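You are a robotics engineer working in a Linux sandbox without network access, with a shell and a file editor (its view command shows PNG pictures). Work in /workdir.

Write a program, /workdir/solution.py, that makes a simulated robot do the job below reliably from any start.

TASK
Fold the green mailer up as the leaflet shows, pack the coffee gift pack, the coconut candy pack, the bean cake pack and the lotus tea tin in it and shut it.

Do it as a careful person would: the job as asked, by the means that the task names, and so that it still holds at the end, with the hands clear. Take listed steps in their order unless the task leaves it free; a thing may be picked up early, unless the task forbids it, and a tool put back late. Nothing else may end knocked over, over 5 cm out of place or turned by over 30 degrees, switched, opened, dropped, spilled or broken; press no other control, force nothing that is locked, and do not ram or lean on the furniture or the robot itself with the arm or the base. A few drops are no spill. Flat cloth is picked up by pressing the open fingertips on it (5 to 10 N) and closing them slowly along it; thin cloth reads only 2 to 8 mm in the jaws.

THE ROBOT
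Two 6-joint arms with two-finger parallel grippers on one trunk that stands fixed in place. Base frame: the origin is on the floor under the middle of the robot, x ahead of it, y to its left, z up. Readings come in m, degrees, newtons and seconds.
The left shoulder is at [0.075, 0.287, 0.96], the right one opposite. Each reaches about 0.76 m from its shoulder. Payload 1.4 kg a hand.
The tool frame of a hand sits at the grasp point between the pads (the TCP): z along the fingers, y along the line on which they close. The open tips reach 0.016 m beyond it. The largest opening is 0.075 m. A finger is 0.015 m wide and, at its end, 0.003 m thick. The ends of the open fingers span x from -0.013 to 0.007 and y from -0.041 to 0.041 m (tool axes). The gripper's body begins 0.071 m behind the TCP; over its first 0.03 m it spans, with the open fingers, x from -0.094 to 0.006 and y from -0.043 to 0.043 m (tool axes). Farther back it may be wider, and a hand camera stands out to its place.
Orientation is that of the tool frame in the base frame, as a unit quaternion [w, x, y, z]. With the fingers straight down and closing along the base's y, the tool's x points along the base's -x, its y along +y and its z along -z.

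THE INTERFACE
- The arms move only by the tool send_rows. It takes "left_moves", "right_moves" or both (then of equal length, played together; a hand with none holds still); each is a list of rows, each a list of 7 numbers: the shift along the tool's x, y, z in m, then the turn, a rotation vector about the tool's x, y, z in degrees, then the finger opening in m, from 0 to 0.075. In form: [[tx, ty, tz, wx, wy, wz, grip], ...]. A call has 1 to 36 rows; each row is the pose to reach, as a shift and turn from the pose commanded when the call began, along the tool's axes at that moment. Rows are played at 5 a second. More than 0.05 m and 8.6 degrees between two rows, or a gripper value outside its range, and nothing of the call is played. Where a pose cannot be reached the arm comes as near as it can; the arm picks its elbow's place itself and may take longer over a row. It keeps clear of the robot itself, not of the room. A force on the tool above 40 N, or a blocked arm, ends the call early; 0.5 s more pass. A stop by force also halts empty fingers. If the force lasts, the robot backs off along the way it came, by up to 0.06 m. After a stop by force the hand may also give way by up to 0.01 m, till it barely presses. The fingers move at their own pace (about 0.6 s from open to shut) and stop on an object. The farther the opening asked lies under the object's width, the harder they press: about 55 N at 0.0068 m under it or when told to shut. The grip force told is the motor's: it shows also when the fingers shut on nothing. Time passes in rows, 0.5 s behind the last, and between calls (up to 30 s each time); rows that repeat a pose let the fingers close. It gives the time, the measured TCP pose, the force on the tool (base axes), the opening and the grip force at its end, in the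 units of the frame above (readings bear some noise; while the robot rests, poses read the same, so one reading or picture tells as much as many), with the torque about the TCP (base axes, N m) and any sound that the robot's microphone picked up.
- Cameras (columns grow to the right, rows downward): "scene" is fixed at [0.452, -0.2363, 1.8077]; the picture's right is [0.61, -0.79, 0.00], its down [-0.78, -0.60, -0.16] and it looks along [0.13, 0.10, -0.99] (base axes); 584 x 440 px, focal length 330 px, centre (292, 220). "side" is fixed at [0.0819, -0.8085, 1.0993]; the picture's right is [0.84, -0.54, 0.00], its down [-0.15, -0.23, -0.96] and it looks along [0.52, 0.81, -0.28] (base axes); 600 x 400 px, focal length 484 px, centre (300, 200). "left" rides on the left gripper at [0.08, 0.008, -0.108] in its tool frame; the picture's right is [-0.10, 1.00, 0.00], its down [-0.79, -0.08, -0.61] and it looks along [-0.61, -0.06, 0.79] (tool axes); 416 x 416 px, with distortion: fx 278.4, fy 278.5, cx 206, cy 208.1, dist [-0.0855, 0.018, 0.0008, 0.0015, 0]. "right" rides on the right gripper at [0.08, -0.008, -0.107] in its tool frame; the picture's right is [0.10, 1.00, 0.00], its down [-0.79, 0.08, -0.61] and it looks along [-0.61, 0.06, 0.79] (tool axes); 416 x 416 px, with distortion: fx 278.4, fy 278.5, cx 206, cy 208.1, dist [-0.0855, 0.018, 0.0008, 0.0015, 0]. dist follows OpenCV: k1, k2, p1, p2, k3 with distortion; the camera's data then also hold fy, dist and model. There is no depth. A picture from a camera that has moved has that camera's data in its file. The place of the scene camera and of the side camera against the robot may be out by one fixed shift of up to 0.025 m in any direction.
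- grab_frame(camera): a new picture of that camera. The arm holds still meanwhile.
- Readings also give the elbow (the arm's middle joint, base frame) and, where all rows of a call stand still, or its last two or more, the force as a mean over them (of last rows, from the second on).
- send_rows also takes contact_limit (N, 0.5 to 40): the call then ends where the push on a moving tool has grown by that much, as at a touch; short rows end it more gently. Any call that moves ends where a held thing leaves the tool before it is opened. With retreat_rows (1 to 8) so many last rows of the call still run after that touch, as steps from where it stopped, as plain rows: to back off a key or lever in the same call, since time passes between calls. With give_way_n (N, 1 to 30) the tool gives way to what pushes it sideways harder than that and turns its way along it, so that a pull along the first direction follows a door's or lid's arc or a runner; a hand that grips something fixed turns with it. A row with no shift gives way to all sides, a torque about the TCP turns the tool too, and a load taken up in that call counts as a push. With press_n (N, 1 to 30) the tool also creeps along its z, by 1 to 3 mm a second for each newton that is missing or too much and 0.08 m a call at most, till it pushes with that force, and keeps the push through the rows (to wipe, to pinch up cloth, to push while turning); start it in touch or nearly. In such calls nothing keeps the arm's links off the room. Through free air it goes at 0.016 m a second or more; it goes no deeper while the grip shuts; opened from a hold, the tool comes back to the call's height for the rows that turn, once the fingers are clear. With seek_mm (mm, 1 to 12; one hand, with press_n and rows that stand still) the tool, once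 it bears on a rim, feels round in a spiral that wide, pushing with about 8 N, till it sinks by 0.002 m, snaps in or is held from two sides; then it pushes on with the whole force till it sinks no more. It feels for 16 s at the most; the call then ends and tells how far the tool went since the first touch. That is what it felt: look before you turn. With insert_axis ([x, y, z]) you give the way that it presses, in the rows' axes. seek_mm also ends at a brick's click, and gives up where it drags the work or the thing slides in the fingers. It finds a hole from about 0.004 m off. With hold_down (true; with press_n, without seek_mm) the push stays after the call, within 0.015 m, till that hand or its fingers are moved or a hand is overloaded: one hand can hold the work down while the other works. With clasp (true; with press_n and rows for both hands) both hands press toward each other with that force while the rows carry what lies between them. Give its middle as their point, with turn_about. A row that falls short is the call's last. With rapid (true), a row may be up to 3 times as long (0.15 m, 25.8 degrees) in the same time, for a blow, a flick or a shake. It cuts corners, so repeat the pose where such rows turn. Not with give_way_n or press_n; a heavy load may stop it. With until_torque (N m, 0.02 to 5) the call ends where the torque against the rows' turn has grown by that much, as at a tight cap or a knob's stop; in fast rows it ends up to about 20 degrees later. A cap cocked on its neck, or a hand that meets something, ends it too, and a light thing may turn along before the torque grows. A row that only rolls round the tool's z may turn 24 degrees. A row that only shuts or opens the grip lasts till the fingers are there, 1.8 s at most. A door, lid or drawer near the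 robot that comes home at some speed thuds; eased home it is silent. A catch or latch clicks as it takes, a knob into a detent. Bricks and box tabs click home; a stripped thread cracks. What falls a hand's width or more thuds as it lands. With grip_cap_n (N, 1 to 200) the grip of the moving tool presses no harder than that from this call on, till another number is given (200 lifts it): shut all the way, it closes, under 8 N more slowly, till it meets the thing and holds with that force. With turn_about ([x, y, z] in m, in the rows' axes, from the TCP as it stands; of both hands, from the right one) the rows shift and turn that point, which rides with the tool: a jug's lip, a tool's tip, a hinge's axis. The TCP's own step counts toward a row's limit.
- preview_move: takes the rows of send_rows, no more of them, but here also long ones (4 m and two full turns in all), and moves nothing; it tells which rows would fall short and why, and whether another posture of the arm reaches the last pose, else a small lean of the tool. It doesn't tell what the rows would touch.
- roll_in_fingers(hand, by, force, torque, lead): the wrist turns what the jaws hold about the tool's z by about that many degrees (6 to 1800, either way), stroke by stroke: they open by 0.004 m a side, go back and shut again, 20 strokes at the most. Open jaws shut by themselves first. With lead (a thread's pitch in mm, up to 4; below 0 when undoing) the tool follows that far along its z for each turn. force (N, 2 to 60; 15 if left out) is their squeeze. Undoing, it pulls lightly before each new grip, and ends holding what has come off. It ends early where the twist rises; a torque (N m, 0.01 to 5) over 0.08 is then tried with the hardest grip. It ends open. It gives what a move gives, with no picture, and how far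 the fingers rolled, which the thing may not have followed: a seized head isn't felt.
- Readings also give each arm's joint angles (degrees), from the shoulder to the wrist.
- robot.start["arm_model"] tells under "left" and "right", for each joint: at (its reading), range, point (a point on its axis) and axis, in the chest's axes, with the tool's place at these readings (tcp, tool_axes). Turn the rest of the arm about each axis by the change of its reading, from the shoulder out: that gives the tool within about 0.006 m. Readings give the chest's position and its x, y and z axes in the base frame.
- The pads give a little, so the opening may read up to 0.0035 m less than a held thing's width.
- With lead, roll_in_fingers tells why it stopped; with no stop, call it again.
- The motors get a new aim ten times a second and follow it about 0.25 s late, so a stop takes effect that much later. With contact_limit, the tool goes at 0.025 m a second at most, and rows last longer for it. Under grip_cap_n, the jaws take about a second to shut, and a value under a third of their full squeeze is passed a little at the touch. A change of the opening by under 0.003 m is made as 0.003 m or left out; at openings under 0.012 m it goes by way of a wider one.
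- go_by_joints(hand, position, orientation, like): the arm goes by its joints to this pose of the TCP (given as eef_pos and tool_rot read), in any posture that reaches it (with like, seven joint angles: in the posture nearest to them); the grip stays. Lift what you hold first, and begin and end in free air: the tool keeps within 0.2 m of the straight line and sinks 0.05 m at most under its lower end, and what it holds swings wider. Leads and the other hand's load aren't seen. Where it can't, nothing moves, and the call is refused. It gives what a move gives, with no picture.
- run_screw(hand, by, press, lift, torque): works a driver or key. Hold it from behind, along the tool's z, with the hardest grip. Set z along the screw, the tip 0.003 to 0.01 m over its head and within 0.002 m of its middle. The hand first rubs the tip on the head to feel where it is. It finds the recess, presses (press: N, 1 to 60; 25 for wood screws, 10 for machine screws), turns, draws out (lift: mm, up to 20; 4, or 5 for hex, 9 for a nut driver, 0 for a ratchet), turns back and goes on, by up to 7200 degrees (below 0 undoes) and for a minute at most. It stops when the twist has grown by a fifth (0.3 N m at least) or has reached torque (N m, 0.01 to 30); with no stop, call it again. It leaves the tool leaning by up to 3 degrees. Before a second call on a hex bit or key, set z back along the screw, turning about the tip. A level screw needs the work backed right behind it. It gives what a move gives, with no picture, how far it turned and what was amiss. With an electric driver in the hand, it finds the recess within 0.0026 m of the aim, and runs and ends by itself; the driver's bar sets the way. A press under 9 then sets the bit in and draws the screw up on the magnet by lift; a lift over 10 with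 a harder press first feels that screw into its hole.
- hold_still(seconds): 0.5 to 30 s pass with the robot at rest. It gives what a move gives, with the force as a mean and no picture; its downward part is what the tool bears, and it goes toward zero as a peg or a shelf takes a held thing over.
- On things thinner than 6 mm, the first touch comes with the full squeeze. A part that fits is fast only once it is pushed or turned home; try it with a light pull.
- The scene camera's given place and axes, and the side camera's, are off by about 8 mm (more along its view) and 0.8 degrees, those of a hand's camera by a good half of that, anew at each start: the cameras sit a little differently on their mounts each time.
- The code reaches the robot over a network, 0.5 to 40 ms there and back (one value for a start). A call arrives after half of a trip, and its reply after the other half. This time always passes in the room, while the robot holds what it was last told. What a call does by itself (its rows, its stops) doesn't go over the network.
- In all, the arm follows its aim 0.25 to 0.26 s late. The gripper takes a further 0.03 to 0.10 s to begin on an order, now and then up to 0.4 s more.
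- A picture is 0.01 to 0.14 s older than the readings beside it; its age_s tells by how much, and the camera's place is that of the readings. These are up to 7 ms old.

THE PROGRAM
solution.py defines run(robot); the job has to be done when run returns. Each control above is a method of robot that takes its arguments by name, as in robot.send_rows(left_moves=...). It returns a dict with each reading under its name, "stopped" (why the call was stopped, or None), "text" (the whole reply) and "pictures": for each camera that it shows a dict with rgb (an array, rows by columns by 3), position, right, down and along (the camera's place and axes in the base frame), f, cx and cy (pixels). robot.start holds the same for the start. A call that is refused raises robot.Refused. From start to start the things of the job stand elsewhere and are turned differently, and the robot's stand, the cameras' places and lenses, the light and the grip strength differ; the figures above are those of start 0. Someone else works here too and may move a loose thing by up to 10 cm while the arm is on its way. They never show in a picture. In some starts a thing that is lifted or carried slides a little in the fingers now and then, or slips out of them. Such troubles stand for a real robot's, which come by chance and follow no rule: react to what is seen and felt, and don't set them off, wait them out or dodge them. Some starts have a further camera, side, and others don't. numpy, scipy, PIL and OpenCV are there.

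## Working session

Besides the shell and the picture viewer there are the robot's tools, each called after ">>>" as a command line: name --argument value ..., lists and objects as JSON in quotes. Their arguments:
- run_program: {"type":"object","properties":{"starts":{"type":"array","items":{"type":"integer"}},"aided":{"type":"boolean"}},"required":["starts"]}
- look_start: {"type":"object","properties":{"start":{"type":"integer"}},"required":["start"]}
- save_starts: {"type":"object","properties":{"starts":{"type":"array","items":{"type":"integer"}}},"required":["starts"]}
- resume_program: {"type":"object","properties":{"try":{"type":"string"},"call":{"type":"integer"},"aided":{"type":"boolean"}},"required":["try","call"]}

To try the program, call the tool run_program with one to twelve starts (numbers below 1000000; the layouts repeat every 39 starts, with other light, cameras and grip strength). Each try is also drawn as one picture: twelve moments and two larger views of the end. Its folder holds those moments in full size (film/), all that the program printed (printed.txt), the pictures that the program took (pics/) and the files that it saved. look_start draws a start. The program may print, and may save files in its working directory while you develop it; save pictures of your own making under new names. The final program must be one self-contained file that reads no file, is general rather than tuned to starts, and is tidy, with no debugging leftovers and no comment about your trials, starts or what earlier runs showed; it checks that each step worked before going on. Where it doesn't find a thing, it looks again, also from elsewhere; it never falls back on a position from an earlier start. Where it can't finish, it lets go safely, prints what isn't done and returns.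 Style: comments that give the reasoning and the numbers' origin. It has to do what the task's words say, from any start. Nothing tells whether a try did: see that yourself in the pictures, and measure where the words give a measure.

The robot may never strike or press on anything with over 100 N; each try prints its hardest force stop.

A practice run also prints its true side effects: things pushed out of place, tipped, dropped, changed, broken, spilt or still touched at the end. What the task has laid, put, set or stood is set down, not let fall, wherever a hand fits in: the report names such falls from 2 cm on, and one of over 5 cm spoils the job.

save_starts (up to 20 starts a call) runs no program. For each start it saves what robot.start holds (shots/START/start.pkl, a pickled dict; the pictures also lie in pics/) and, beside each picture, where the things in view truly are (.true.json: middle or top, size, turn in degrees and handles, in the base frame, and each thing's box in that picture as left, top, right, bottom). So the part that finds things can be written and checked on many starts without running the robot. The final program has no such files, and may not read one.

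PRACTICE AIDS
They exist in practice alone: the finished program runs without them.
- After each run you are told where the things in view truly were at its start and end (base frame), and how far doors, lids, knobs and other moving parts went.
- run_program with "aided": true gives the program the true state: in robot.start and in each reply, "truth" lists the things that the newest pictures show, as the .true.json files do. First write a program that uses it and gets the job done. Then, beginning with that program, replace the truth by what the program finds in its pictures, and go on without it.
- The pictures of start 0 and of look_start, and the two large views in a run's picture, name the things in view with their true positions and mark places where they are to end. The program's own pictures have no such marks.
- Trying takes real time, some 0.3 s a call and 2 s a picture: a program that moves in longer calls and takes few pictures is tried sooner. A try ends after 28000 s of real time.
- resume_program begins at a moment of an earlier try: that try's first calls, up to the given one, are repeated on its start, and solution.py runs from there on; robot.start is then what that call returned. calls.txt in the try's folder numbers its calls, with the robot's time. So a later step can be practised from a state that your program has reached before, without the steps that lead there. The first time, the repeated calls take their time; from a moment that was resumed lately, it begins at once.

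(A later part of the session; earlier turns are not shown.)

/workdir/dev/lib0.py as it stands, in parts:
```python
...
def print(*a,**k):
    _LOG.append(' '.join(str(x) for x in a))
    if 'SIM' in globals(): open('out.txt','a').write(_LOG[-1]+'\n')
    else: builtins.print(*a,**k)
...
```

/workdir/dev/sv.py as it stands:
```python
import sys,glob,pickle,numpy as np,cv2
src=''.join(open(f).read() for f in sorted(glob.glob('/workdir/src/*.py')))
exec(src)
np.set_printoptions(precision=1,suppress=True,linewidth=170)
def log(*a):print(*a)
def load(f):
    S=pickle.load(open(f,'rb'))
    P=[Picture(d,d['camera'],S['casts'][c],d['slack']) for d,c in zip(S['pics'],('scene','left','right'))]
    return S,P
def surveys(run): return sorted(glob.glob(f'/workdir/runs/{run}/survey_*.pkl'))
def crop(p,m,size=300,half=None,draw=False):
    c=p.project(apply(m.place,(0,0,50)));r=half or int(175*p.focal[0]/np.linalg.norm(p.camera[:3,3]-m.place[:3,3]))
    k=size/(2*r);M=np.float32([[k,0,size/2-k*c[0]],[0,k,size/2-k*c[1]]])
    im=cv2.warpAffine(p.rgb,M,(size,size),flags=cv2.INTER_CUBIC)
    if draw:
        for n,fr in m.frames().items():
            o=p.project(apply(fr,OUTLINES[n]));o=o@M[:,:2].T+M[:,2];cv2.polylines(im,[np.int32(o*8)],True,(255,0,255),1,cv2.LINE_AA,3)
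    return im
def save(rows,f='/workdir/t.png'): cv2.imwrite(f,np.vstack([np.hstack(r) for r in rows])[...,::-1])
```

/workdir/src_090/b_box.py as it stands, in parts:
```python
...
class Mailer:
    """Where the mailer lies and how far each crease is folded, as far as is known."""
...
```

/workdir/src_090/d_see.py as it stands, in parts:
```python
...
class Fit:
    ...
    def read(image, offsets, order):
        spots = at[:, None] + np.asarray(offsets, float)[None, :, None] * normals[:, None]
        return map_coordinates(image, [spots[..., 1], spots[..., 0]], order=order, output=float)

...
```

```bash
cd /workdir; cat src/d_see.py; sed -n 26,140p src/e_cal.py; ls runs/091_start55/*.pkl
```

```text
# ---------------------------------------------------------------- seeing the mailer

def given_camera(data):
    U, _, V = np.linalg.svd(np.column_stack([data['right'], data['down'], data['along']]))
    return pose(np.array(data['position']) * 1000, U @ V)


class Picture:
    def __init__(self, data, camera, cast=(0.0, 0.0, 0.0), slack=(0.0, 0.0)):
        self.camera, self.slack = camera, slack
        self.rgb = data['rgb']
        self.focal = np.array([data['f'], data.get('fy', data['f'])])
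        self.centre = np.array([data['cx'], data['cy']])
        self.dist = np.array(data.get('dist', np.zeros(5)), float)
        # Ratios of colours do not change in shadow, and a colour cast only shifts their logarithms.
        # Measured log(G/R): card 0.41, table -0.22; log(G/B): 0.28 for both; the grey arms have 0.
        self.logs = np.log(cv2.GaussianBlur(self.rgb.astype(np.float32), (0, 0), 0.6) + 8) - np.float32(cast)
        self.green = self.logs[..., 1] - self.logs[..., 0]
        self.yellow = self.logs[..., 1] - self.logs[..., 2]
        card = (self.green > 0.22) & (self.yellow > 0.08) & (self.logs[..., 1] > 3.5)
        table = (self.green < -0.06) & (self.yellow > 0.12) & (self.logs[..., 1] > 3.7)
        self.evidence = card.astype(np.float32) - table

    def colour_cast(self):
        """What this camera adds to the logarithms of R, G and B, judged by the card's colour."""
        inside = cv2.erode((self.evidence > 0).astype(np.uint8), np.ones((15, 15))) > 0
        return np.array([0.41 - np.median(self.green[inside]), 0.0, 0.28 - np.median(self.yellow[inside])])

    def project(self, points, camera=None):
        local = apply(inverse(self.camera if camera is None else camera), points)
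        x, y = (local[..., i] / np.maximum(local[..., 2], 5.0) for i in (0, 1))
        k1, k2, p1, p2, k3 = self.dist
        r = np.minimum(x * x + y * y, 2.0)
        gain = 1 + r * (k1 + r * (k2 + r * k3))
        x, y = np.clip(x, -9, 9), np.clip(y, -9, 9)
        bent = np.stack([x * gain + 2 * p1 * x * y + p2 * (r + 2 * x * x),
                         y * gain + p1 * (r + 2 * y * y) + 2 * p2 * x * y], -1)
        return self.centre + self.focal * bent

    def silhouette(self, mailer, camera=None, without=None):
        mask = np.zeros(self.green.shape, np.uint8)
        for name, frame in mailer.frames().items():
            if name != without:
                outline = self.project(apply(frame, OUTLINES[name]), camera)
                cv2.fillPoly(mask, [np.round(outline * 8).astype(np.int32)], 1, shift=3)
        return mask


def outline_points(corners, spacing):
    """Points along a closed outline, and the direction of the outline at each."""
    points, ways = [], []
    for a, b in zip(corners, corners[1:] + corners[:1]):
        a, b = np.array([*a, 0.0]), np.array([*b, 0.0])
        count = max(1, round(np.linalg.norm(b - a) / spacing))
        points += [a + (b - a) * i / count for i in range(count)]
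        ways += [(b - a) / count] * count
    return np.array(points), np.array(ways)


OUTLINES = {name: outline_points(panel[3], 15)[0] + (0, 0, CARD / 2) for name, panel in PANELS.items()}
EDGES = {name: outline_points(panel[3], 4) for name, panel in PANELS.items()}


def search(picture, mailer, reach, turns):
    """The place within `reach` and among these turns where the mailer's shape covers most card
    and least table. Picture and shape are both laid flat on the table, 3 mm a cell."""
    cell, margin = 3.0, round(reach / 3.0)
    steps = cell * np.arange(-105 - margin, 106 + margin)
    grid = np.stack([*np.meshgrid(steps, steps, indexing='ij'), np.zeros((len(steps),) * 2)], -1)
    grid += mailer.place[:3, 3]
    pixels = picture.project(grid).astype(np.float32)
    pixels[apply(inverse(picture.camera), grid)[..., 2] < 20] = -9
    seen = cv2.remap(picture.evidence, pixels[..., 0], pixels[..., 1], cv2.INTER_LINEAR)
    flat = max(map(abs, mailer.folds.values())) < 10
    inner = np.ascontiguousarray(pixels[margin:-margin, margin:-margin])
    best = (-np.inf, None)
    for angle in turns:
        turned = Mailer(mailer.place @ pose(R=rot_z(angle)), mailer.folds)
        if flat:    # drawn from above, so that parts outside the picture are there too
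            shape = np.zeros(inner.shape[:2], np.float32)
            for name, frame in turned.frames().items():
                corners = (apply(frame, OUTLINES[name]) - mailer.place[:3, 3])[:, 1::-1] / cell + 105
                cv2.fillPoly(shape, [np.round(corners * 8).astype(np.int32)], 1.0, shift=3)
        else:
            shape = cv2.remap(picture.silhouette(turned).astype(np.float32), inner[..., 0], inner[..., 1],
                              cv2.INTER_LINEAR)
        scores = cv2.matchTemplate(seen, shape, cv2.TM_CCORR)
        at = np.array(np.unravel_index(scores.argmax(), scores.shape))
        if scores.max() > best[0]:
            best = (scores.max(), pose([*(cell * (at - margin)), 0]) @ turned.place)
    return Mailer(best[1], mailer.folds)


class Fit:
    """Fits the mailer's outline to the borders between card and table in some pictures.

    The spreads say what may change and by about how much: the mailer's place (mm, degrees), creases
    by name (degrees), and each picture's camera (its `slack`). `pixels`: how far off it may start."""

    def __init__(self, pictures, mailer, place=(0, 0), folds=None, pixels=8):
        self.pictures, self.start, self.names = pictures, mailer, list(folds or {})
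        self.spread = np.array([place[0], place[0], place[1]] + [folds[name] for name in self.names]
                               + [v for p in pictures for v in [p.slack[0]] * 3 + [math.radians(p.slack[1])] * 3], float)
        x = np.zeros(len(self.spread))      # in units of the spreads
        for reach in (pixels, pixels, 0.6 * pixels + 1, 0.3 * pixels + 2, 3, 3):
            cameras, mailer = self.state(x)
            samples, normals, misses, denied = zip(*[borders(p, c, mailer, reach) for p, c in zip(pictures, cameras)])
            normals, misses, at = np.vstack(normals), np.concatenate(misses), self.locate(x, samples)
            slopes = np.column_stack([((self.locate(x + 1e-3 * e, samples) - at) * normals).sum(1) / 1e-3
                                      for e in np.eye(len(x))])
            step = np.zeros(len(x))
            for _ in range(8):
                # Neighbouring samples share their errors, so each counts as if 1.5 pixels uncertain.
                weights = 1 / (1 + ((misses - slopes @ step) / max(0.6, reach / 4)) ** 2) / 1.5 ** 2
                known = slopes.T @ (slopes * weights[:, None]) + np.eye(len(x))
                step = np.linalg.solve(known, slopes.T @ (weights * misses) - x)
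            x += step
        self.cameras, self.mailer = self.state(x)
        self.covariance = np.linalg.inv(known) * np.outer(self.spread, self.spread)
        self.doubt = dict(zip(['x', 'y', 'yaw'] + self.names, np.sqrt(np.diag(self.covariance))))
        self.matched, self.denied = int((np.abs(misses - slopes @ step) < 1.2).sum()), sum(denied)

    def state(self, x):
        x, folds = x * self.spread, dict(self.start.folds)
        for name, change in zip(self.names, x[3:]):
            folds[name] += change
        cameras = [p.camera @ nudge(v) for p, v in zip(self.pictures, x[3 + len(self.names):].reshape(-1, 6))]
        return cameras, Mailer(self.start.place @ pose((x[0], x[1], 0), rot_z(x[2])), folds)

    def locate(self, x, samples):
        cameras, mailer = self.state(x)
        frames = np.array(list(mailer.frames().values()))
        return np.vstack([p.project(on_panels(frames, *s), c) for p, c, s in zip(self.pictures, cameras, samples)])


def on_panels(frames, panels, points):
    return np.einsum('nij,nj->ni', frames[panels, :3, :3], points) + frames[panels, :3, 3]


def borders(picture, camera, mailer, reach):
    """Outline points that stand against the table, their outward normals in the picture, and
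    how many pixels farther out the card really ends."""
    frames, panels, points, ways = np.array(list(mailer.frames().values())), [], [], []
    unsure = np.zeros(picture.green.shape, np.uint8)
    for index, (name, frame) in enumerate(zip(PANELS, frames)):
        # The cut edges are brown: the green ends where the face turned to the camera does.
        height = CARD * (apply(inverse(frame), camera[:3, 3])[2] > CARD / 2)
        edge = EDGES[name][0] + EDGES[name][1] / 2 + (0, 0, height)
        before = apply(inverse(camera) @ frame, edge)[:, 2] > 30
        panels += [index] * before.sum()
        points.append(edge[before])
        ways.append(EDGES[name][1][before])
        # A wall seen from outside as a mere sliver is lost beside its cut edge, which is as brown as the table.
        corners = np.float32(picture.project(apply(frame, OUTLINES[name]), camera))
        if name in ('front', 'back', 'lid', 'tuck') and not height and min(cv2.minAreaRect(corners)[1]) < 4.5:
            cv2.polylines(unsure, [np.int32(corners)], True, 1, 5)
    panels, points = np.array(panels, int), np.vstack(points)
    at = picture.project(on_panels(frames, panels, points), camera)
    along = unit(picture.project(on_panels(frames, panels, points + np.vstack(ways) / 10), camera) - at)
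    normals = np.column_stack([along[:, 1], -along[:, 0]])

    def read(image, offsets, order):
        spots = at[:, None] + np.asarray(offsets, float)[None, :, None] * normals[:, None]
        return map_coordinates(image, [spots[..., 1], spots[..., 0]], order=order, output=float)

    covered = read(picture.silhouette(mailer, camera), (-4, -2.2, 2.2, 4), 0)
    outward = covered[:, 1] - covered[:, 2]
    normals *= outward[:, None]
    free = np.where(outward > 0, covered[:, 3], covered[:, 0]) == 0
    free &= read(unsure, (0,), 0)[:, 0] == 0
    keep = (outward != 0) & free & ((at > 3) & (at < np.array(picture.green.shape[::-1]) - 4)).all(1)
    panels, points, at, normals = panels[keep], points[keep], at[keep], normals[keep]

    offsets = np.arange(-round(reach) - 3.5, round(reach) + 3.6, 0.5)
    green, kind = read(picture.green, offsets, 1), read(picture.evidence, offsets, 1)
    drop = green[:, 5:-9] - green[:, 9:-5]
    drop *= (np.maximum(kind[:, 1:-13], kind[:, 3:-11]) > 0.5) & (np.minimum(kind[:, 11:-3], kind[:, 14:]) < -0.5)
    rows = np.arange(len(at))
    best = np.clip((drop * (1 - 0.3 * np.abs(offsets[7:-7]) / reach)).argmax(1), 1, drop.shape[1] - 2)
    a, b, c = (drop[rows, best + i] for i in (-1, 0, 1))
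    misses = offsets[best + 7] + 0.5 * np.clip(0.5 * (a - c) / np.minimum(a - 2 * b + c, -1e-6), -1, 1)
    found = b > 0.15
    # Where the same colour lies on both sides, the picture denies that an edge is here.
    middle = len(offsets) // 2
    denied = int((~found & (kind[:, middle - 5] * kind[:, middle + 5] > 0.5)).sum())
    return (panels[found], points[found]), normals[found], misses[found], denied



def flap_angle(fit, name):
    """The fold of an ear, a wing or the tuck: the angle at which its rim lies on most edges in the
    pictures. Its brown cut edge shows against card too. Also how clear that is (0.35 a picture at best)."""
    _, crease, axis, _ = PANELS[name]
    rim = EDGES[name][0] + (0, 0, CARD / 2)
    rim = rim[np.abs((rim[:, :2] - crease) @ axis[::-1]) > 15]
    angles = range(-21, 151, 3)
    places = [apply(fit.mailer.but({name: angle}).frames()[name], rim) for angle in angles]
    scores = np.zeros(len(angles))
    for picture, camera in zip(fit.pictures, fit.cameras):
        cardish = np.clip(picture.green, -0.2, 0.4)
        edges = np.minimum(cv2.dilate(cardish, np.ones((5, 5))) - cv2.erode(cardish, np.ones((3, 3))), 0.35)
        edges *= cv2.dilate(np.float32(picture.evidence > 0), np.ones((5, 5)))
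        # The outline of the other panels says nothing about this one.
        edges *= 1 - cv2.morphologyEx(picture.silhouette(fit.mailer, camera, name), cv2.MORPH_GRADIENT, np.ones((7, 7)))
        spots = picture.project(np.array(places), camera)
        scores += map_coordinates(edges, [spots[..., 1], spots[..., 0]], order=1).mean(1)
    return angles[np.convolve(scores, (1, 2, 1), 'same').argmax()], scores.max()
    """How far the blank's ends are from each other in two places."""
    ends = [(250, 0, 0), (0, 220, 0), (0, -220, 0)]
    return np.linalg.norm(apply(a, ends) - apply(b, ends), axis=1).max()


def find_blank(body):
    """The flat blank as the scene camera shows it, searched for over the whole work area."""
    for _ in range(3):
        picture = body.look('scene')
        guess = search(picture, Mailer(on_table(380, -40, 0)), 240, range(-88, 89, 4))
        picture.slack = (12, 0.8)
        fit = Fit([picture], guess, place=(30, 6))
        if agrees(fit, 150):
            return picture, fit
    raise Failed('the flat mailer is not to be seen')


# Views for the left hand (mirrored for the right): lean toward, tilt, yaw, the fingertips' height,
# and the spot on the blank to look at. They turn every joint both ways.
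VIEWS = [(-30, 15, -30, 190, 40, 20), (-40, 45, -40, 120, 80, 0), (-100, 45, -100, 110, 20, -30),
         (-110, 35, -10, 90, 0, -40), (-30, 15, 60, 100, 20, 20), (30, 35, 50, 110, 60, 60),
         (10, 45, -20, 80, 90, 30), (20, 25, -90, 100, 30, 0), (-60, 15, -130, 100, 0, 0),
         (-70, 10, -50, 70, -20, 50), (-60, 50, 20, 110, 60, -20), (0, 20, 0, 130, -20, 0)]


def sight_blank(body, side):
    """Pictures of the blank from many postures; for each, where the camera truly was."""
    s, arm, blank, sightings = SIGN[side], body.arms[side], body.mailer, []
    for toward, tilt, yaw, height, x, y in VIEWS:
        R = lean(s * toward, tilt, s * yaw)
        # The upper half of the picture is free of the fingers; this is the ray through its middle.
        eye, ray = R @ (80, 0, -124), R @ (-0.33, 0, 1.0)
        for nearer in (0, 40, 80, 120, -40):
            spot = apply(blank.place, (x, s * y, 0)) + nearer * np.array([-0.6, 0.8 * s, 0])
            aim = Aim(spot + ray * (height + eye[2]) / ray[2] - eye, R, 0)
            q, _, room = arm.solve(aim)
            if room > 3 and body.clearance(side, q, 0, None, body.other(side).balls()) > 35:
                break
        else:
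            continue
        if len(sightings) == 9 or not body.travel(rest=1, **{side: aim}):
            continue
        picture = body.look(side)
        if not sightings and (picture.evidence > 0).mean() > 0.1:
            body.casts[side] = body.casts[side] + picture.colour_cast()
        given = inverse(arm.tool()) @ picture.camera @ inverse(arm.mount)
        picture.camera = blank.place @ inverse(search(picture, blank, 70, range(-10, 11, 2)).place) @ picture.camera
        picture.slack = (30, 6)
        for pixels in (14, 5):
            fit = Fit([picture], blank, pixels=pixels)
            picture.camera = fit.cameras[0]
        if agrees(fit, 70):
            sightings.append((arm.loaded_joints(), given, inverse(blank.place) @ picture.camera, fit.covariance[3:, 3:]))
    return sightings


def fit_arms(place, sightings):
    """Each arm's joint offsets, camera mount and seat, and the blank's place, that explain the
    sightings. The spreads are those met in practice."""
    spread = np.concatenate([np.radians([1.2, 0.6, 0.7, 2.5, 1, 2.5]), [3, 3, 5], np.radians([0.35] * 3),
                             [4, 2.5, 1.5], np.radians([0.2, 0.3, 0.05])])
    spread = np.concatenate([spread, spread, [40, 40, 3]])
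    scatter = np.diag([0.5] * 3 + [0.002] * 3) ** 2
    weights = {side: [np.linalg.inv(np.linalg.cholesky(one[3] + scatter)) for one in sightings[side]] for side in SIGN}

    def unpack(x):
        x = x * spread
        arms = {side: (v[:6], nudge(v[6:12]), seat_pose(USUAL_SEAT + v[12:])) for side, v in zip(SIGN, (x[:18], x[18:36]))}
        return arms, place @ pose((x[36], x[37], 0), rot_z(x[38]))

    def misfits(x):
        arms, blank = unpack(x)
        out = []
        for side, (offsets, mount, seat) in arms.items():
            for (q, given, seen, _), weight in zip(sightings[side], weights[side]):
                error = inverse(blank @ seen) @ seat @ forward(side, q + offsets) @ given @ mount
                error = weight @ np.concatenate([error[:3, 3], turn_vector(error[:3, :3])])
                out.append(error / (1 + error @ error / 25) ** 0.25)
        return np.concatenate(out + [x])

    result = least_squares(misfits, np.zeros(39), method='lm', xtol=1e-4, ftol=1e-4)
    return (*unpack(result.x), 2 * result.cost / sum(map(len, sightings.values())))


def calibrate(body):
    """The readings are some degrees off. The blank's outline is known, so pictures of it tell
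    where the hands truly are; the scene camera is then fitted to the same blank."""
    park(body)
    picture, before = find_blank(body)
    body.casts['scene'] = picture.colour_cast()
    for _ in range(3):
        body.mailer = Mailer(before.mailer.place)
        sightings = {}
        for side in SIGN:
            sightings[side] = sight_blank(body, side)
            park(body, side)
        picture, after = find_blank(body)
        # It is no yardstick if someone moved it meanwhile.
        still = apart(after.mailer.place, before.mailer.place) < 4
        before = after
        if still and min(map(len, sightings.values())) >= 5:
            break
    else:
        raise Failed('the hand cameras get no good view of the mailer')
    arms, place, misfit = fit_arms(body.mailer.place, sightings)
    log('calibrated', {k: len(v) for k, v in sightings.items()}, round(misfit, 1))
    for side, arm in body.arms.items():
        arm.offsets, arm.mount, arm.seat = arms[side]
        arm.aim = arm.here()
    body.mailer = Mailer(place)
    given = picture.camera
    picture.camera = place @ inverse(after.mailer.place) @ after.cameras[0]
    body.scene_mount = inverse(given) @ Fit([picture], body.mailer, pixels=4).cameras[0]

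runs/091_start55/state_1.pkl
runs/091_start55/state_2.pkl
runs/091_start55/survey_165.pkl
runs/091_start55/survey_229.pkl
runs/091_start55/survey_281.pkl
runs/091_start55/survey_306.pkl
runs/091_start55/survey_329.pkl
runs/091_start55/survey_350.pkl
runs/091_start55/survey_371.pkl
```

```bash
cd /workdir; python3 - <<'E'
exec(open('dev/sv.py').read())
rows=[]
for n in (165,281):
    S,P=load(f'runs/091_start55/survey_{n}.pkl'); print(S.keys())
    m=S['mailer'] if not isinstance(S['mailer'],(tuple,list)) else Mailer(*S['mailer'])
    rows.append([crop(p,m,400) for p in P])
save(rows)
E
```

```text
dict_keys(['pics', 'casts', 'place', 'folds', 'true', 'true_folds'])Traceback (most recent call last):
  File "<stdin>", line 5, in <module>
KeyError: 'mailer'
```

```bash
cd /workdir; python3 - <<'E'
exec(open('dev/sv.py').read())
rows=[]
for n in (165,281):
    S,P=load(f'runs/091_start55/survey_{n}.pkl'); print(S['casts'],{k:round(v) for k,v in S['true_folds'].items() if abs(v)>2})
    m=Mailer(S['place'],S['folds'])
    rows.append([crop(p,m,400) for p in P])
rows.append([crop(p,m,400) for p in P])
for i,p in enumerate(P):
    p.rgb=np.uint8(np.dstack([(p.evidence<0)*200,(p.evidence>0)*200,0*p.evidence]));rows[-1][i]=crop(p,m,400)
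save(rows[1:])
E
```

```text
{'scene': array([-0.,  0.,  0.]), 'left': array([-0.,  0.,  0.]), 'right': array([ 0.,  0., -0.])} {'right front ear': -12, 'right back ear': -5, 'left front ear': -12, 'front': 85, 'left back ear': -5, 'back': 85, 'left wing': 7}
{'scene': array([-0.,  0.,  0.]), 'left': array([-0.,  0.,  0.]), 'right': array([ 0.,  0., -0.])} {'right front ear': 88, 'right back ear': 85, 'left front ear': 87, 'front': 88, 'left back ear': 86, 'back': 73, 'left wing': 7}
```

View /workdir/t.png

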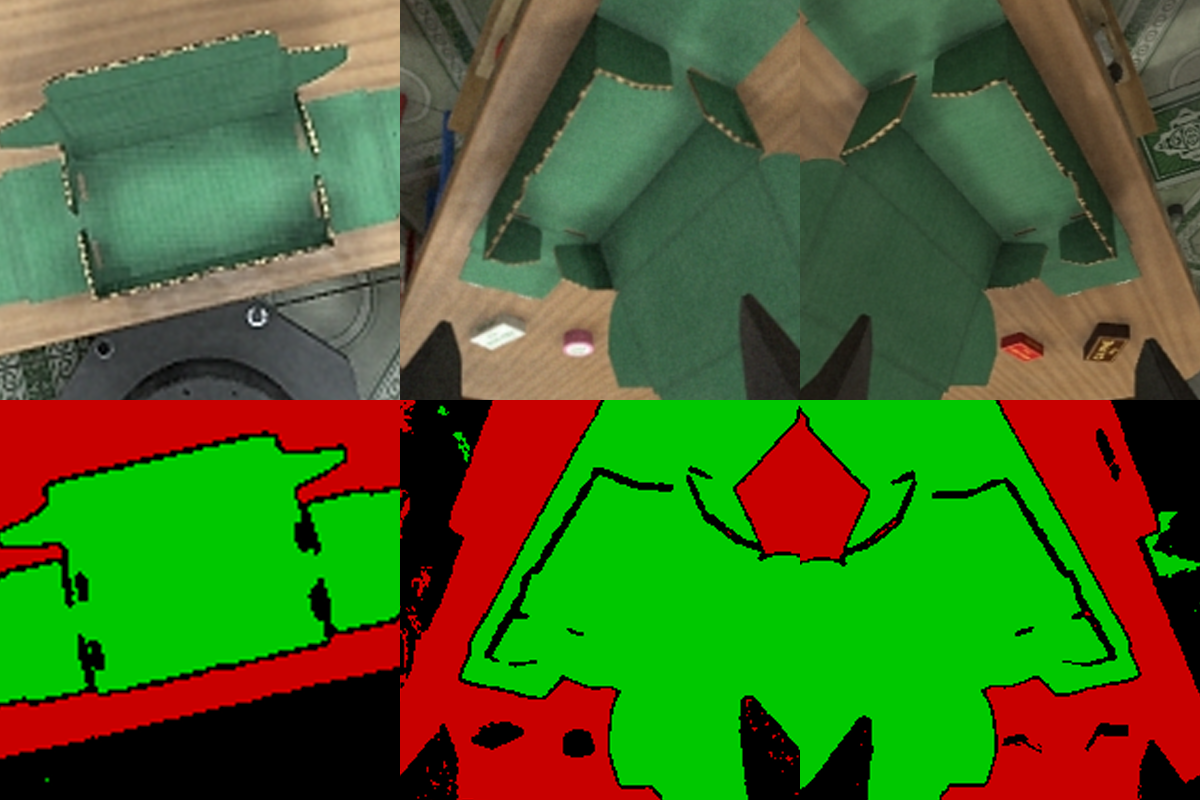

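```bash
cd /workdir; cat src/h_lid.py; cat dev/dry.py; cat dev/BOX
```

```text
# ---------------------------------------------------------------- shutting

HINGE = np.array([WALL_X, 0, LID_X - WALL_X + CARD / 2])
LID, TUCK = TUCK_X - LID_X, 51.3
# Here both hands reach the lid from their sides.
SHUTTING_PLACE = on_table(385, 0, 0)


def bring_to_middle(body):
    """The hand on the side it has to go to draws the box along by its front wall."""
    for _ in range(3):
        off = inverse(SHUTTING_PLACE) @ body.mailer.place
        if np.abs(off[:2, 3]).max() < 14 and abs(yaw_of(off)) < 5:
            return
        half = Half(body, 'left' if off[1, 3] > 0 else 'right')
        hold_wall(half, 0)
        body.mailer.place = SHUTTING_PLACE
        half.move(hold=[wall_grip(half)], step=12, swing=3, rest=1)
        release_wall(half)
        recognise(body, lid=3)
        check('middle')
    raise Failed('the box does not slide to where it can be shut')


def on_tuck(lid, tuck, radius, y, off=0.0):
    """A point of the tuck, `off` its middle plane toward the outside."""
    return HINGE + (0, y, 0) + rot_y(-lid) @ (LID * UP + rot_y(-tuck) @ (off, 0, radius))


# A crease yields at about 1.1 N mm for each mm of its length: 190 for the tuck, 110 for a wing.

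def crease_tuck(half):
    """Bends the tuck no farther than it needs to get in: its springing back is what holds the lid shut.
    The hand turns later than the tuck, or the fingers would ride up on its rim."""
    def behind(angle, torque=0.0, out=0):
        return half.aim(on_tuck(0, angle, 40, 48 + out, 5), sideways(np.interp(angle, (20, 100), (-10, 45))), 0,
                        rot_y(-angle) @ (-torque / 36, 0, 0))

    half.travel(behind(-30, out=70))
    half.move([behind(-30)])
    for first, last in ((-20, 20), (30, 60), (70, 100)):
        against(half, [behind(a, np.interp(a, (0, 20, 100), (0, 160, 190))) for a in range(first, last + 1, 10)], step=8, swing=8, rest=1)
        check('tuck %d' % last)
    against(half, [behind(80, 110), behind(60, 30), behind(40), behind(20)], step=15, swing=15)
    half.move([behind(20, out=70)])
    half.body.mailer.folds['tuck'] = 42
    check('tuck')


def fold_wing(half):
    """Sweeps a wing forward and squeezes it onto the lid; it springs back to 90 degrees."""
    def sweep(angle, torque=0.0, out=0, wider=0):
        """The finger nearer the robot follows the wing; the other one stays behind the lid."""
        along, normal = np.array([-sin(angle), cos(angle), 0]), np.array([-cos(angle), -sin(angle), 0])
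        p = (WALL_X, WING_Y + out, 116) + 37 * along - (np.interp(angle, (0, 60), (4.5, 2)) + wider) * normal
        gap = 45 if angle <= 90 else WALL_X + np.interp(angle, (90, 130, 170), (8.5, 6, 1)) - p[0]
        return half.aim(p, sideways(0), gap, torque / 37 * normal, -1)

    half.travel(sweep(-40, out=40))
    half.move([sweep(-40)], step=15)
    check('at wing')
    for first, last in ((-30, 40), (50, 90), (100, 130), (140, 170)):
        against(half, [sweep(a, np.interp(a, (0, 20, 130, 160), (0, 90, 110, 0))) for a in range(first, last + 1, 10)], step=8, rest=1)
        check('wing %d gap %.1f' % (last, half.worker.gap))
    half.move([sweep(a, wider=3) for a in (150, 130, 110, 90)] + [sweep(90, out=50)], step=15)
    half.body.mailer.folds[half.side + ' wing'] = 90
    check('wing')


def seize(half, grip, out, down):
    """Takes a panel from the side and presses the box on the table by it."""
    half.travel(grip.but(half.body.mailer.place[:3, 1] * out * half.s, gap=50))
    half.move([grip.but(gap=50)])
    half.move([grip], rest=2)
    half.move([grip.but(force=-down * UP)])


def unhand(half, out):
    grip = half.worker.aim.but(force=(0, 0, 0))
    half.move([grip, grip, grip.but(gap=24), grip.but(gap=24), grip.but(half.body.mailer.place[:3, 1] * out * half.s, gap=24)])


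def by_tuck(half, lid, tuck, down=0):
    return half.aim(on_tuck(lid, tuck, 22, 68), sideways(min(64, lid + tuck)), 0, -down * UP)


# The least folds that will do. A wing at less than this would come down on the side wall's top.
LID_FLAPS = {'tuck': 27, 'right wing': 78, 'left wing': 78}


def crease_lid(body):
    """Folds the tuck and the right wing, and in the next round the left wing. The other hand
    holds the box by the lid while its own wing is flat, and by the tuck after that."""
    bring_to_middle(body)
    folds = body.mailer.folds
    missing = [name for name, least in LID_FLAPS.items() if folds[name] < least]
    half, other = (Half(body, side) for side in (SIGN if missing == ['left wing'] else reversed(SIGN)))
    by_lid = other.side == 'left' and folds['left wing'] < 40
    if by_lid:
        seize(other, pinch(other, 90, rise=22), 95, 9)
    else:
        seize(other, by_tuck(other, 0, 50), 60, 5)
    if 'tuck' in missing:
        crease_tuck(half)
    if half.side + ' wing' in missing:
        fold_wing(half)
    unhand(other, 95 if by_lid else 60)


def lid_creased(body):
    fit = recognise(body, lid=3, tuck=8)
    body.mailer.folds.update({name: flap_angle(fit, name)[0] for name in LID_FLAPS})
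    log('flaps', {name: body.mailer.folds[name] for name in LID_FLAPS})
    return all(body.mailer.folds[name] >= least for name, least in LID_FLAPS.items())


def on_flap(half, lid, tuck, torque=0.0, lid_torque=0.0):
    """The nearer finger on the tuck, with the force that gives both creases these torques. Once the
    tuck is square the other finger bears on the lid, so the first cannot slip off the rim."""
    gap, forward = 52, 26
    radius = min(40, (gap * cos(lid - forward) - 5.3) / sin(tuck))      # 5.3: half the card and the tip's corner
    across = torque / radius
    along = (lid_torque - across * (radius + LID * cos(tuck))) / (LID * sin(tuck))
    return half.aim(on_tuck(lid, tuck, radius, 10, CARD / 2), facing(forward, 35), gap,
                    rot_y(-lid - tuck) @ (-across, 0, along), -1)


def lower_lid(half):
    """Brings the lid half way down with a finger on the tuck. While the tuck is too steep for
    that, the other hand draws it forward."""
    other, folds = Half(half.body, half.holder.side), half.body.mailer.folds
    steep = folds['lid'] + folds['tuck'] < 68
    if steep:
        seize(other, by_tuck(other, folds['lid'], folds['tuck']), 60, 5)
        other.move([by_tuck(other, (folds['lid'] + 25) / 2, 48, 5), by_tuck(other, 25, 45, 4)], step=6, rest=1)
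        folds.update(lid=25, tuck=45)
    lid, tuck = folds['lid'], folds['tuck']
    landing = on_flap(half, lid, tuck)
    half.travel(landing.but(30 * UP))
    half.move([landing.but(5 * UP), landing, on_flap(half, lid + 1, tuck + 3, 50, 200)], step=10)
    check('landed')
    if steep:
        unhand(other, 60)
    half.move([on_flap(half, a, max(54, tuck + 6), 60, 200) for a in np.linspace(lid, 46, 4)[1:]], step=8, rest=1)
    folds.update(lid=46, tuck=54)
    check('handed')


def tuck_in(half):
    """Bends the tuck under while the lid goes down. Its rim passes the front wall's top with the
    lid at 63 degrees, and has to be at 103 by then; 112 leaves 8 mm to spare."""
    extra = np.zeros(3)
    for lid, tuck in ((50, 65), (53, 78), (54, 90), (55, 100), (57, 108), (60, 111), (63, 112), (66, 110)):
        aim = on_flap(half, lid, tuck, np.interp(tuck, (45, 80), (0, 200)), 200)
        for _ in range(3):
            half.move([aim.but(force=aim.force + extra)], step=5, rest=2)
            # The arm gives by about 5 mm a newton, so what it lacks in place it lacks in force.
            error = (aim.p - half.worker.here(aim.tip).p) * (1, 0, 1)
            check('bend %d %d e%s f%s gap %.0f' % (lid, tuck, error[::2], (aim.force + extra)[::2], half.worker.gap))
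            extra = np.clip(extra + 0.14 * error, -3, 3)
            if np.linalg.norm(error) < 3.5:
                break
        if np.linalg.norm(error) > 10:
            half.move([aim.but((-15, 0, rise), force=(0, 0, 0), gap=OPEN) for rise in (15, 80)])
            raise Failed('the tuck does not bend under')
    half.move([on_lid(half, 70, 3, 20, 52)], step=4)


def on_lid(half, lid, down, forward=14, gap=62):
    """The farther finger on the lid, 42 mm from its front edge."""
    return half.aim(on_tuck(lid, 0, -42, 10, 5.3), facing(forward, 35), gap, -down * UP, 1)


def press_lid(half):
    half.move([on_lid(half, *press) for press in ((74, 3), (80, 4), (86, 5), (90, 7), (90, 9))], step=4, rest=2)
    # Pictures hardly tell the last degrees, but the finger does: on a shut lid it stands 62 to 64 mm high.
    half.body.pressed_shut = half.reached(half.worker)[2] < 68
    check('pressed')
    half.move([on_lid(half, 90, 0), on_lid(half, 80, 0)], step=5)
    half.move([on_lid(half, 80, 0).but((-20, 0, 70))])


def shut_lid(body):
    half, other = (Half(body, side) for side in SIGN)
    if body.mailer.folds['lid'] > 68:       # the tuck is in already
        half.travel(on_lid(half, 60, 0).but(30 * UP))
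        press_lid(half)
        return
    if body.mailer.folds['lid'] < 20:
        bring_to_middle(body)
    lower_lid(half)
    # The other hand stands on the table behind the box, which would slide away otherwise. It is
    # turned by its fingers' taper, so that a finger's back lies flat on the wall.
    stop = other.aim((WALL_X + 10, -25, 0), facing(6, 38) @ rot_x(17))
    other.travel(stop.but((12, 0, 35)))
    other.move([stop.but((8, 0, 10))] + touch_down(stop, 12))
    check('stop')
    tuck_in(half)
    press_lid(half)
    let_go(half, (10, 0, 40))
    body.mailer.folds.update(lid=90, tuck=88)


def lid_shut(body):
    """A lid whose tuck is not behind the front wall springs back to about 50 degrees."""
    guesses = ((0, 42), (15, 50), (30, 55), (45, 55), (60, 60), (90, 88))
    recognise(body, [{'lid': lid, 'tuck': tuck} for lid, tuck in guesses], lid=6, tuck=8)
    return body.mailer.folds['lid'] > 78 and body.pressed_shut
# reach/deck/table/arm-arm check of step functions over box places: dry.py "code using b,H(side),W(worker half)" [folds]
exec(open('/workdir/dev/des.py').read())
REC={};cur=[]
def log(*a): pass
def check(tag='',*a,**k):
    key=(len(seen),tag.split(' z ')[0]);seen.append(tag)
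    for k,v in cur:
        o=REC.setdefault(key,{})
        if k not in o or v<o[k][0]: o[k]=(v,HERE)
    cur.clear()
def observe(*a,**k): pass
def keep(*a): pass
Body.look=lambda *a:None
def _follow(self,plans,rest,options):
    n=max(len(p[0]) for p in plans.values())
    for side,(motors,aims) in plans.items():
        arm=self.arms[side];free=len(aims)>1 and aims[0] is aims[-1]
        arm.aim=aims[-1];q=arm.solve(aims[-1])[0];arm.q_read=arm.q_motor=q;arm.gap=arm.gap_command=aims[-1].gap;arm.exact=True;arm.read=forward(side,q)
        arm.joints=lambda q=q:q
    for side,(motors,aims) in plans.items():
        for aim in (aims[-1:] if aims[0] is aims[-1] else aims[::2]+aims[-1:]):
            g,B=gaps(self,side,aim,touch=('',));w='W' if side==SIDE else 'H';C=self.arms[side].balls(self.arms[side].solve(aim)[1],aim.gap);O=self.other(side);cur.append(('cmdarm',ball_gap(C,O.balls(O.solve(O.aim)[1],O.gap))+10));cur.append((w+'cmddeck',(np.hypot(np.maximum(C[:,0]-DECK_X,0),np.maximum(C[:,2]-DECK_Z,0))-C[:,3]).min()+5))
            cur.extend([(w+'room',g['room']),(w+'deck',g['deck']),(w+'table',g['table']),('arm',ball_gap(B,self.other(side).balls()))])
    return True
Body.follow=_follow
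_solve=Arm.solve
def _s(self,aim):
    q,m,r=_solve(self,aim)
    return q,m,r
Failed0=Failed
def _move(self,step=20.,swing=7.,rest=0,options=None,**ways):
    plans={}
    for side,way in ways.items():
        aims=[]
        for goal in way:
            st=aims[-1] if aims else self.arms[side].aim
            n=math.ceil(max(np.linalg.norm(goal.p-apply(st.tool(),goal.tip))/20,1e-6));aims+=[st.toward(goal,(i+1)/n) for i in range(n)]
        plans[side]=aims,aims+[aims[-1].but()]
    return self.follow(plans,0,{})
Body.move=_move
def _travel(self,rest=0,**goals):
    for side,aim in goals.items():
        try: self.route(side,self.arms[side].solve(aim)[0],aim.gap)
        except Failed: cur.append(('ROUTE',-99))
    return self.follow({s:([a],[a]) for s,a in goals.items()},0,{})
Body.travel=_travel
if __name__=='__main__':
  X0=int(os.environ.get('X',400));folds=eval(sys.argv[2]) if len(sys.argv)>2 else {}
  for y in eval(sys.argv[3]) if len(sys.argv)>3 else (-135,-25,20):
    for x,yaw in((X0-8,3),(X0+8,-3)):
        HERE=(x,y);seen=[];b=mkbody(y,x,dict(folds),yaw);SIDE='left';H=Half(b,'left');park(b);cur.clear()
        exec(sys.argv[1]);check('end')
  for k,o in REC.items():
    bad=[(n,v) for n,v in o.items() if v[0]<{'room':8,'deck':12,'able':3,'arm':30,'darm':30}.get(n[-4:],0)]
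    if bad: print(k,*['%s %.0f@%d,%d'%(n,v[0],*v[1]) for n,v in bad])
{'front':90,'back':90,'left outer':90,'left top':90,'left inner':90,'right outer':90,'right top':90,'right inner':90,'left front ear':90,'left back ear':90,'right front ear':90,'right back ear':90}
```

```bash
cd /workdir; python3 - <<'E'
import pickle,glob,numpy as np
for r in sorted(glob.glob('runs/09*_start*')):
    fs=sorted(glob.glob(r+'/survey_*.pkl'),key=lambda f:int(f.split('_')[-1][:-4]))
    out=[]
    for f in fs[:3]:
        S=pickle.load(open(f,'rb'));t=S['true_folds'];T=S['true']
        out.append(' '.join('%3.0f'%t[k] for k in ('front','back','left front ear','right front ear','left back ear','right back ear','left wing','right wing'))+' x%3.0f'%T[0,3])
    print(r[5:].replace('start',''),' | '.join(out))
E
```

```text
090_40  84  84 -11 -11  -5  -5   8   0 x402 |  85  71  87  88  86  85   8   0 x403 |  89  89  90  90  90  90  -2   0 x403
090_42  85  84 -12 -12  -4  -5   8   0 x404 |  85  71  87  88  83  86   8   0 x406 |  89  89  90  90  90  90  -2  -1 x406
090_44  85  84 -11 -11  -5  -4   0   9 x403 |  85  71  88  86  85  87   0   9 x404 |  89  89  90  90  90  90  -0  -2 x400
090_45  85  84 -11 -11  -5  -5   9   0 x400 |  85  71  87  87  83  86   9   0 x400 |  89  89  90  90  90  90  -2   0 x398
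090_47  85  84 -11 -11  -4  -5   8   0 x400 |  85  72  88  87  82  82   8   0 x402 |  89  89  90  90  90  90  -2   0 x399
090_51  85  85 -12 -12  -6  -6   0   9 x403 |  86  73  88  87  84  87   0   9 x402 |  89  89  90  90  90  90   0  -2 x400
091_21  85  85 -12 -12  -5  -5  10   0 x406 |  85  72  88  88  84  85  10   0 x405 |  89  89  90  90  90  90  -2   0 x405Traceback (most recent call last):
  File "<stdin>", line 7, in <module>
  File "<stdin>", line 7, in <genexpr>
KeyError: 'left back ear'
```

```bash
cd /workdir; EARS="{'front':86,'back':72,'left front ear':88,'left back ear':86,'right front ear':88,'right back ear':86,'left wing':8}"
for X in 392 410 422; do echo X=$X; X=$X python3 dev/dry.py "
def confirm(*a):pass
b.clicks=0
_r=roll_side
try: fold_side(H)
except Failed: pass" "$EARS" "(0,80,135)" 2>&1 | tail -12; done
```

```text
X=392
(0, 'wing back') Hroom 4@384,0 Wroom -21@400,135
(1, 'tipped') Wroom -22@400,135
X=410
(0, 'wing back') Hroom 0@402,0 Wroom -20@418,135
(1, 'tipped') Wroom -21@418,135 Hroom 5@402,0
X=422
(0, 'wing back') Hroom -3@414,0 Wroom -19@430,135
(1, 'tipped') Wroom -20@430,135 Hroom -5@414,0
```

```bash
cd /workdir; sed -n 1,174p src/a_geo.py; cat src/b_box.py
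```

```text
import contextlib
import itertools
import math
import re

import cv2
import numpy as np
from scipy.ndimage import map_coordinates
from scipy.optimize import least_squares

# Lengths are in mm and forces in N throughout; only the robot's calls use metres.
TABLE = 720.0
UP = np.array([0.0, 0.0, 1.0])


class Failed(Exception):
    """A step could not be done; the text says what is missing."""


# ---------------------------------------------------------------- geometry

def turn(vector):
    """Rotation matrix of a rotation vector in radians."""
    return cv2.Rodrigues(np.asarray(vector, float))[0]


def turn_vector(R):
    angle = math.acos(min(1.0, max(-1.0, (np.trace(R) - 1) / 2)))
    if angle > 3.0:
        return cv2.Rodrigues(np.ascontiguousarray(R))[0].ravel()
    axis = np.array([R[2, 1] - R[1, 2], R[0, 2] - R[2, 0], R[1, 0] - R[0, 1]])
    return axis * (0.5 if angle < 1e-4 else angle / (2 * math.sin(angle)))


def sin(degrees):
    return math.sin(math.radians(degrees))


def cos(degrees):
    return math.cos(math.radians(degrees))


def rot_x(degrees):
    c, s = cos(degrees), sin(degrees)
    return np.array([[1, 0, 0], [0, c, -s], [0, s, c]])


def rot_y(degrees):
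    c, s = cos(degrees), sin(degrees)
    return np.array([[c, 0, s], [0, 1, 0], [-s, 0, c]])


def rot_z(degrees):
    c, s = cos(degrees), sin(degrees)
    return np.array([[c, -s, 0], [s, c, 0], [0, 0, 1]])


def pose(p=(0, 0, 0), R=np.eye(3)):
    T = np.eye(4)
    T[:3, :3], T[:3, 3] = R, p
    return T


def nudge(six):
    """Pose of a small shift (first three) and turn (last three, radians)."""
    return pose(six[:3], turn(six[3:]))


def inverse(T):
    return pose(-T[:3, :3].T @ T[:3, 3], T[:3, :3].T)


def part_way(a, b, t):
    return pose(a[:3, 3] + t * (b - a)[:3, 3], a[:3, :3] @ turn(t * turn_vector(a[:3, :3].T @ b[:3, :3])))


def apply(T, points):
    return np.asarray(points, float) @ T[:3, :3].T + T[:3, 3]


def on_table(x, y, yaw):
    return pose((x, y, TABLE), rot_z(yaw))


def yaw_of(T):
    return math.degrees(math.atan2(T[1, 0], T[0, 0]))


def unit(v):
    v = np.asarray(v, float)
    return v / (np.linalg.norm(v, axis=-1, keepdims=True) + 1e-12)


def from_quaternion(q):
    w, x, y, z = unit(q)
    return np.array([[1 - 2 * (y * y + z * z), 2 * (x * y - w * z), 2 * (x * z + w * y)],
                     [2 * (x * y + w * z), 1 - 2 * (x * x + z * z), 2 * (y * z - w * x)],
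                     [2 * (x * z - w * y), 2 * (y * z + w * x), 1 - 2 * (x * x + y * y)]])


def to_quaternion(R):
    vector = turn_vector(R)
    half = np.linalg.norm(vector) / 2
    return [math.cos(half), *map(float, math.sin(half) * unit(vector))]


def lean(toward, tilt, yaw):
    """A hand's orientation: turned by yaw about the vertical (0: camera on the near side,
    jaws closing along y), then the fingertips swung by tilt toward the azimuth given."""
    return rot_z(toward) @ rot_y(-tilt) @ rot_z(yaw - toward) @ rot_y(180)


# ---------------------------------------------------------------- the arms
# Both arms are the same chain (figures from robot.start["arm_model"]): a vertical axis, three
# parallel ones, a wrist that swings sideways, and a roll. Angles here are in radians and have
# the same sense for both arms.

SIGN = {'left': 1, 'right': -1}
SHOULDER_Z, SHOULDER_OUT, UPPER_ARM, FOREARM, WRIST = 960.0, 20.0, 264.0, 252.3, 74.0
ELBOW_BEND = math.radians(13.75)
WRIST_TO_TCP = np.array([44.0, 0.0, 166.0])
LIMITS = np.radians([[-145, 145], [-88, 118], [2, 175], [-88, 88], [-88, 88], [-118, 118]])


def chain(side, q):
    """The tool's pose, and each joint's axis and a point on it."""
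    out = np.array([math.cos(q[0]), math.sin(q[0]), 0.0])
    across = np.array([-out[1], out[0], 0.0])
    points = [np.array([60.0, 300.0 * SIGN[side], SHOULDER_Z])]
    pitch = q[1] + q[2] + q[3]
    for length, slope in ((SHOULDER_OUT, math.pi / 2), (UPPER_ARM, q[1]),
                          (FOREARM, q[1] + q[2] - ELBOW_BEND), (WRIST, pitch)):
        points.append(points[-1] + length * (math.sin(slope) * out + math.cos(slope) * UP))
    wrist = rot_z(math.degrees(q[0])) @ rot_y(math.degrees(pitch))
    R = wrist @ rot_x(math.degrees(q[4])) @ rot_z(math.degrees(q[5]))
    axes = np.array([UP, across, across, across, wrist[:, 0], R[:, 2]])
    return pose(points[-1] + R @ WRIST_TO_TCP, R), axes, np.array(points + points[-1:])


def forward(side, q):
    return chain(side, q)[0]


def solve(side, T):
    """Joint angles for a pose, and the room left to the nearest limit in degrees (< 0: none)."""
    R = T[:3, :3]
    x, y, z = T[:3, 3] - R @ WRIST_TO_TCP - (60.0, 300.0 * SIGN[side], SHOULDER_Z)
    azimuth = math.atan2(y, x)
    local = rot_z(-math.degrees(azimuth)) @ R
    pitch = math.atan2(local[0, 2], local[2, 2]) % (2 * math.pi)
    swing = -math.asin(min(1.0, max(-1.0, local[1, 2])))
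    roll = math.atan2(local[1, 0], local[1, 1])
    out = math.hypot(x, y) - SHOULDER_OUT - WRIST * math.sin(pitch)
    high = z - WRIST * math.cos(pitch)
    c = (out * out + high * high - UPPER_ARM ** 2 - FOREARM ** 2) / (2 * UPPER_ARM * FOREARM)
    bend = math.acos(min(1.0, max(-1.0, c)))
    shoulder = math.atan2(out, high) - math.atan2(FOREARM * math.sin(bend),
                                                  UPPER_ARM + FOREARM * math.cos(bend))
    elbow = bend + ELBOW_BEND
    q = np.array([azimuth, shoulder, elbow, pitch - shoulder - elbow, swing, roll])
    room = min((q - LIMITS[:, 0]).min(), (LIMITS[:, 1] - q).min(), 2 * (0.96 - c))
    return q, math.degrees(room)


def torques(side, q, point, force):
    """The joints' torques in N m from the arm's weight, and those that push with this force."""
    T, axes, joints = chain(side, q)
    weight = np.zeros(6)
    for mass, centre, carriers in ((1.2, (joints[1] + joints[2]) / 2, 2), (1.0, (joints[2] + joints[3]) / 2, 3),
                                   (0.45, joints[4], 4), (1.1, apply(T, (-41, 0, -111)), 5)):
        arms = centre - joints[:carriers]
        weight[:carriers] -= 9.81 * mass * (axes[:carriers, 0] * arms[:, 1] - axes[:carriers, 1] * arms[:, 0])
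    return weight / 1000, (axes * np.cross(apply(T, point) - joints, force)).sum(1) / 1000


# ---------------------------------------------------------------- the mailer
# Mailer frame: origin on the table under the middle of the floor, x toward the lid, y to the
# left. The outline and creases were measured on rectified pictures of the flat blank. A crease's
# angle is 0 when flat and 90 in the finished box. The floor's "crease" is its tilt off the table.

CARD = 2.6
WALL_X, EAR_Y, SIDE_Y, LID_X, TUCK_X, WING_Y = 56.5, 100.0, 103.3, 114.1, 224.0, 92.4
TOP_Y, INNER_Y, RIM_Y = 161.3, 168.1, 222.6


def both_halves(half):
    return half + [(x, -y) for x, y in half[::-1] if y]


def make_panels():
    """name: (parent, point on the crease, its axis, outline on the flat blank), parents first."""
    panels = {
        'floor': (None, (WALL_X, 0), (0, 1), both_halves([(-WALL_X, SIDE_Y), (WALL_X, SIDE_Y)])),
        'front': ('floor', (-WALL_X, 0), (0, 1), both_halves([(-LID_X, EAR_Y), (-WALL_X, EAR_Y)])),
        'back': ('floor', (WALL_X, 0), (0, -1), both_halves([(WALL_X, EAR_Y), (LID_X, EAR_Y)])),
        'lid': ('back', (LID_X, 0), (0, -1), both_halves([(LID_X, WING_Y), (TUCK_X, WING_Y)])),
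        'tuck': ('lid', (TUCK_X, 0), (0, -1), both_halves(
            [(TUCK_X, 86.7), (255, 86.7), (265.3, 84), (272.6, 76.7), (275.3, 66.5)]))}
    ear = [(59.5, EAR_Y), (59.5, 148), (62, 150.8), (96.5, 150.8), (109.7, 126), (112, EAR_Y)]
    wing = [(116.5, WING_Y), (117.6, 101.3), (126.6, 114.4), (139.8, 126.3), (160, 140), (200, 140),
            (216.5, WING_Y)]
    for side, s in SIGN.items():
        for name, parent, crease, outline in (
                ('front ear', 'front', EAR_Y, [(-x, y) for x, y in ear]),
                ('back ear', 'back', EAR_Y, ear),
                ('wing', 'lid', WING_Y, wing),
                ('outer', 'floor', SIDE_Y, [(-57.3, SIDE_Y), (-57.3, TOP_Y), (57.3, TOP_Y), (57.3, SIDE_Y)]),
                ('top', side + ' outer', TOP_Y, [(-53.3, TOP_Y), (-53.3, INNER_Y), (53.3, INNER_Y), (53.3, TOP_Y)]),
                ('inner', side + ' top', INNER_Y, [(-53, INNER_Y), (-49.8, RIM_Y), (49.8, RIM_Y), (53, INNER_Y)])):
            panels[f'{side} {name}'] = (parent, (0, s * crease), (s, 0), [(x, s * y) for x, y in outline])
    return panels


PANELS = make_panels()
PANEL_LOW = np.array([np.min(p[3], 0) for p in PANELS.values()])
PANEL_HIGH = np.array([np.max(p[3], 0) for p in PANELS.values()])


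class Mailer:
    """Where the mailer lies and how far each crease is folded, as far as is known."""

    def __init__(self, place, folds=None):
        self.place = place
        self.folds = dict.fromkeys(PANELS, 0.0)
        self.folds.update(folds or {})

    def but(self, folds):
        return Mailer(self.place, {**self.folds, **folds})

    def frames(self):
        """For each panel, the pose that takes a point of the flat blank to where it now is."""
        frames = {}
        for name, fold in self.folds.items():
            parent, point, axis, _ = PANELS[name]
            R = turn(np.array([*axis, 0.0]) * math.radians(fold))
            pivot = np.array([*point, CARD / 2])
            frames[name] = frames.get(parent, self.place) @ pose(pivot - R @ pivot, R)
        return frames


def panel_gaps(frames, points):
    """Distances from points to the rectangles round the panels (frames stacked in PANELS' order)."""
    local = np.einsum('kpi,kij->kpj', points[None] - frames[:, None, :3, 3], frames[:, :3, :3])
    flat = local[..., :2] - np.clip(local[..., :2], PANEL_LOW[:, None], PANEL_HIGH[:, None])
    return np.sqrt((flat ** 2).sum(-1) + (local[..., 2] - CARD / 2) ** 2) - CARD / 2
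```

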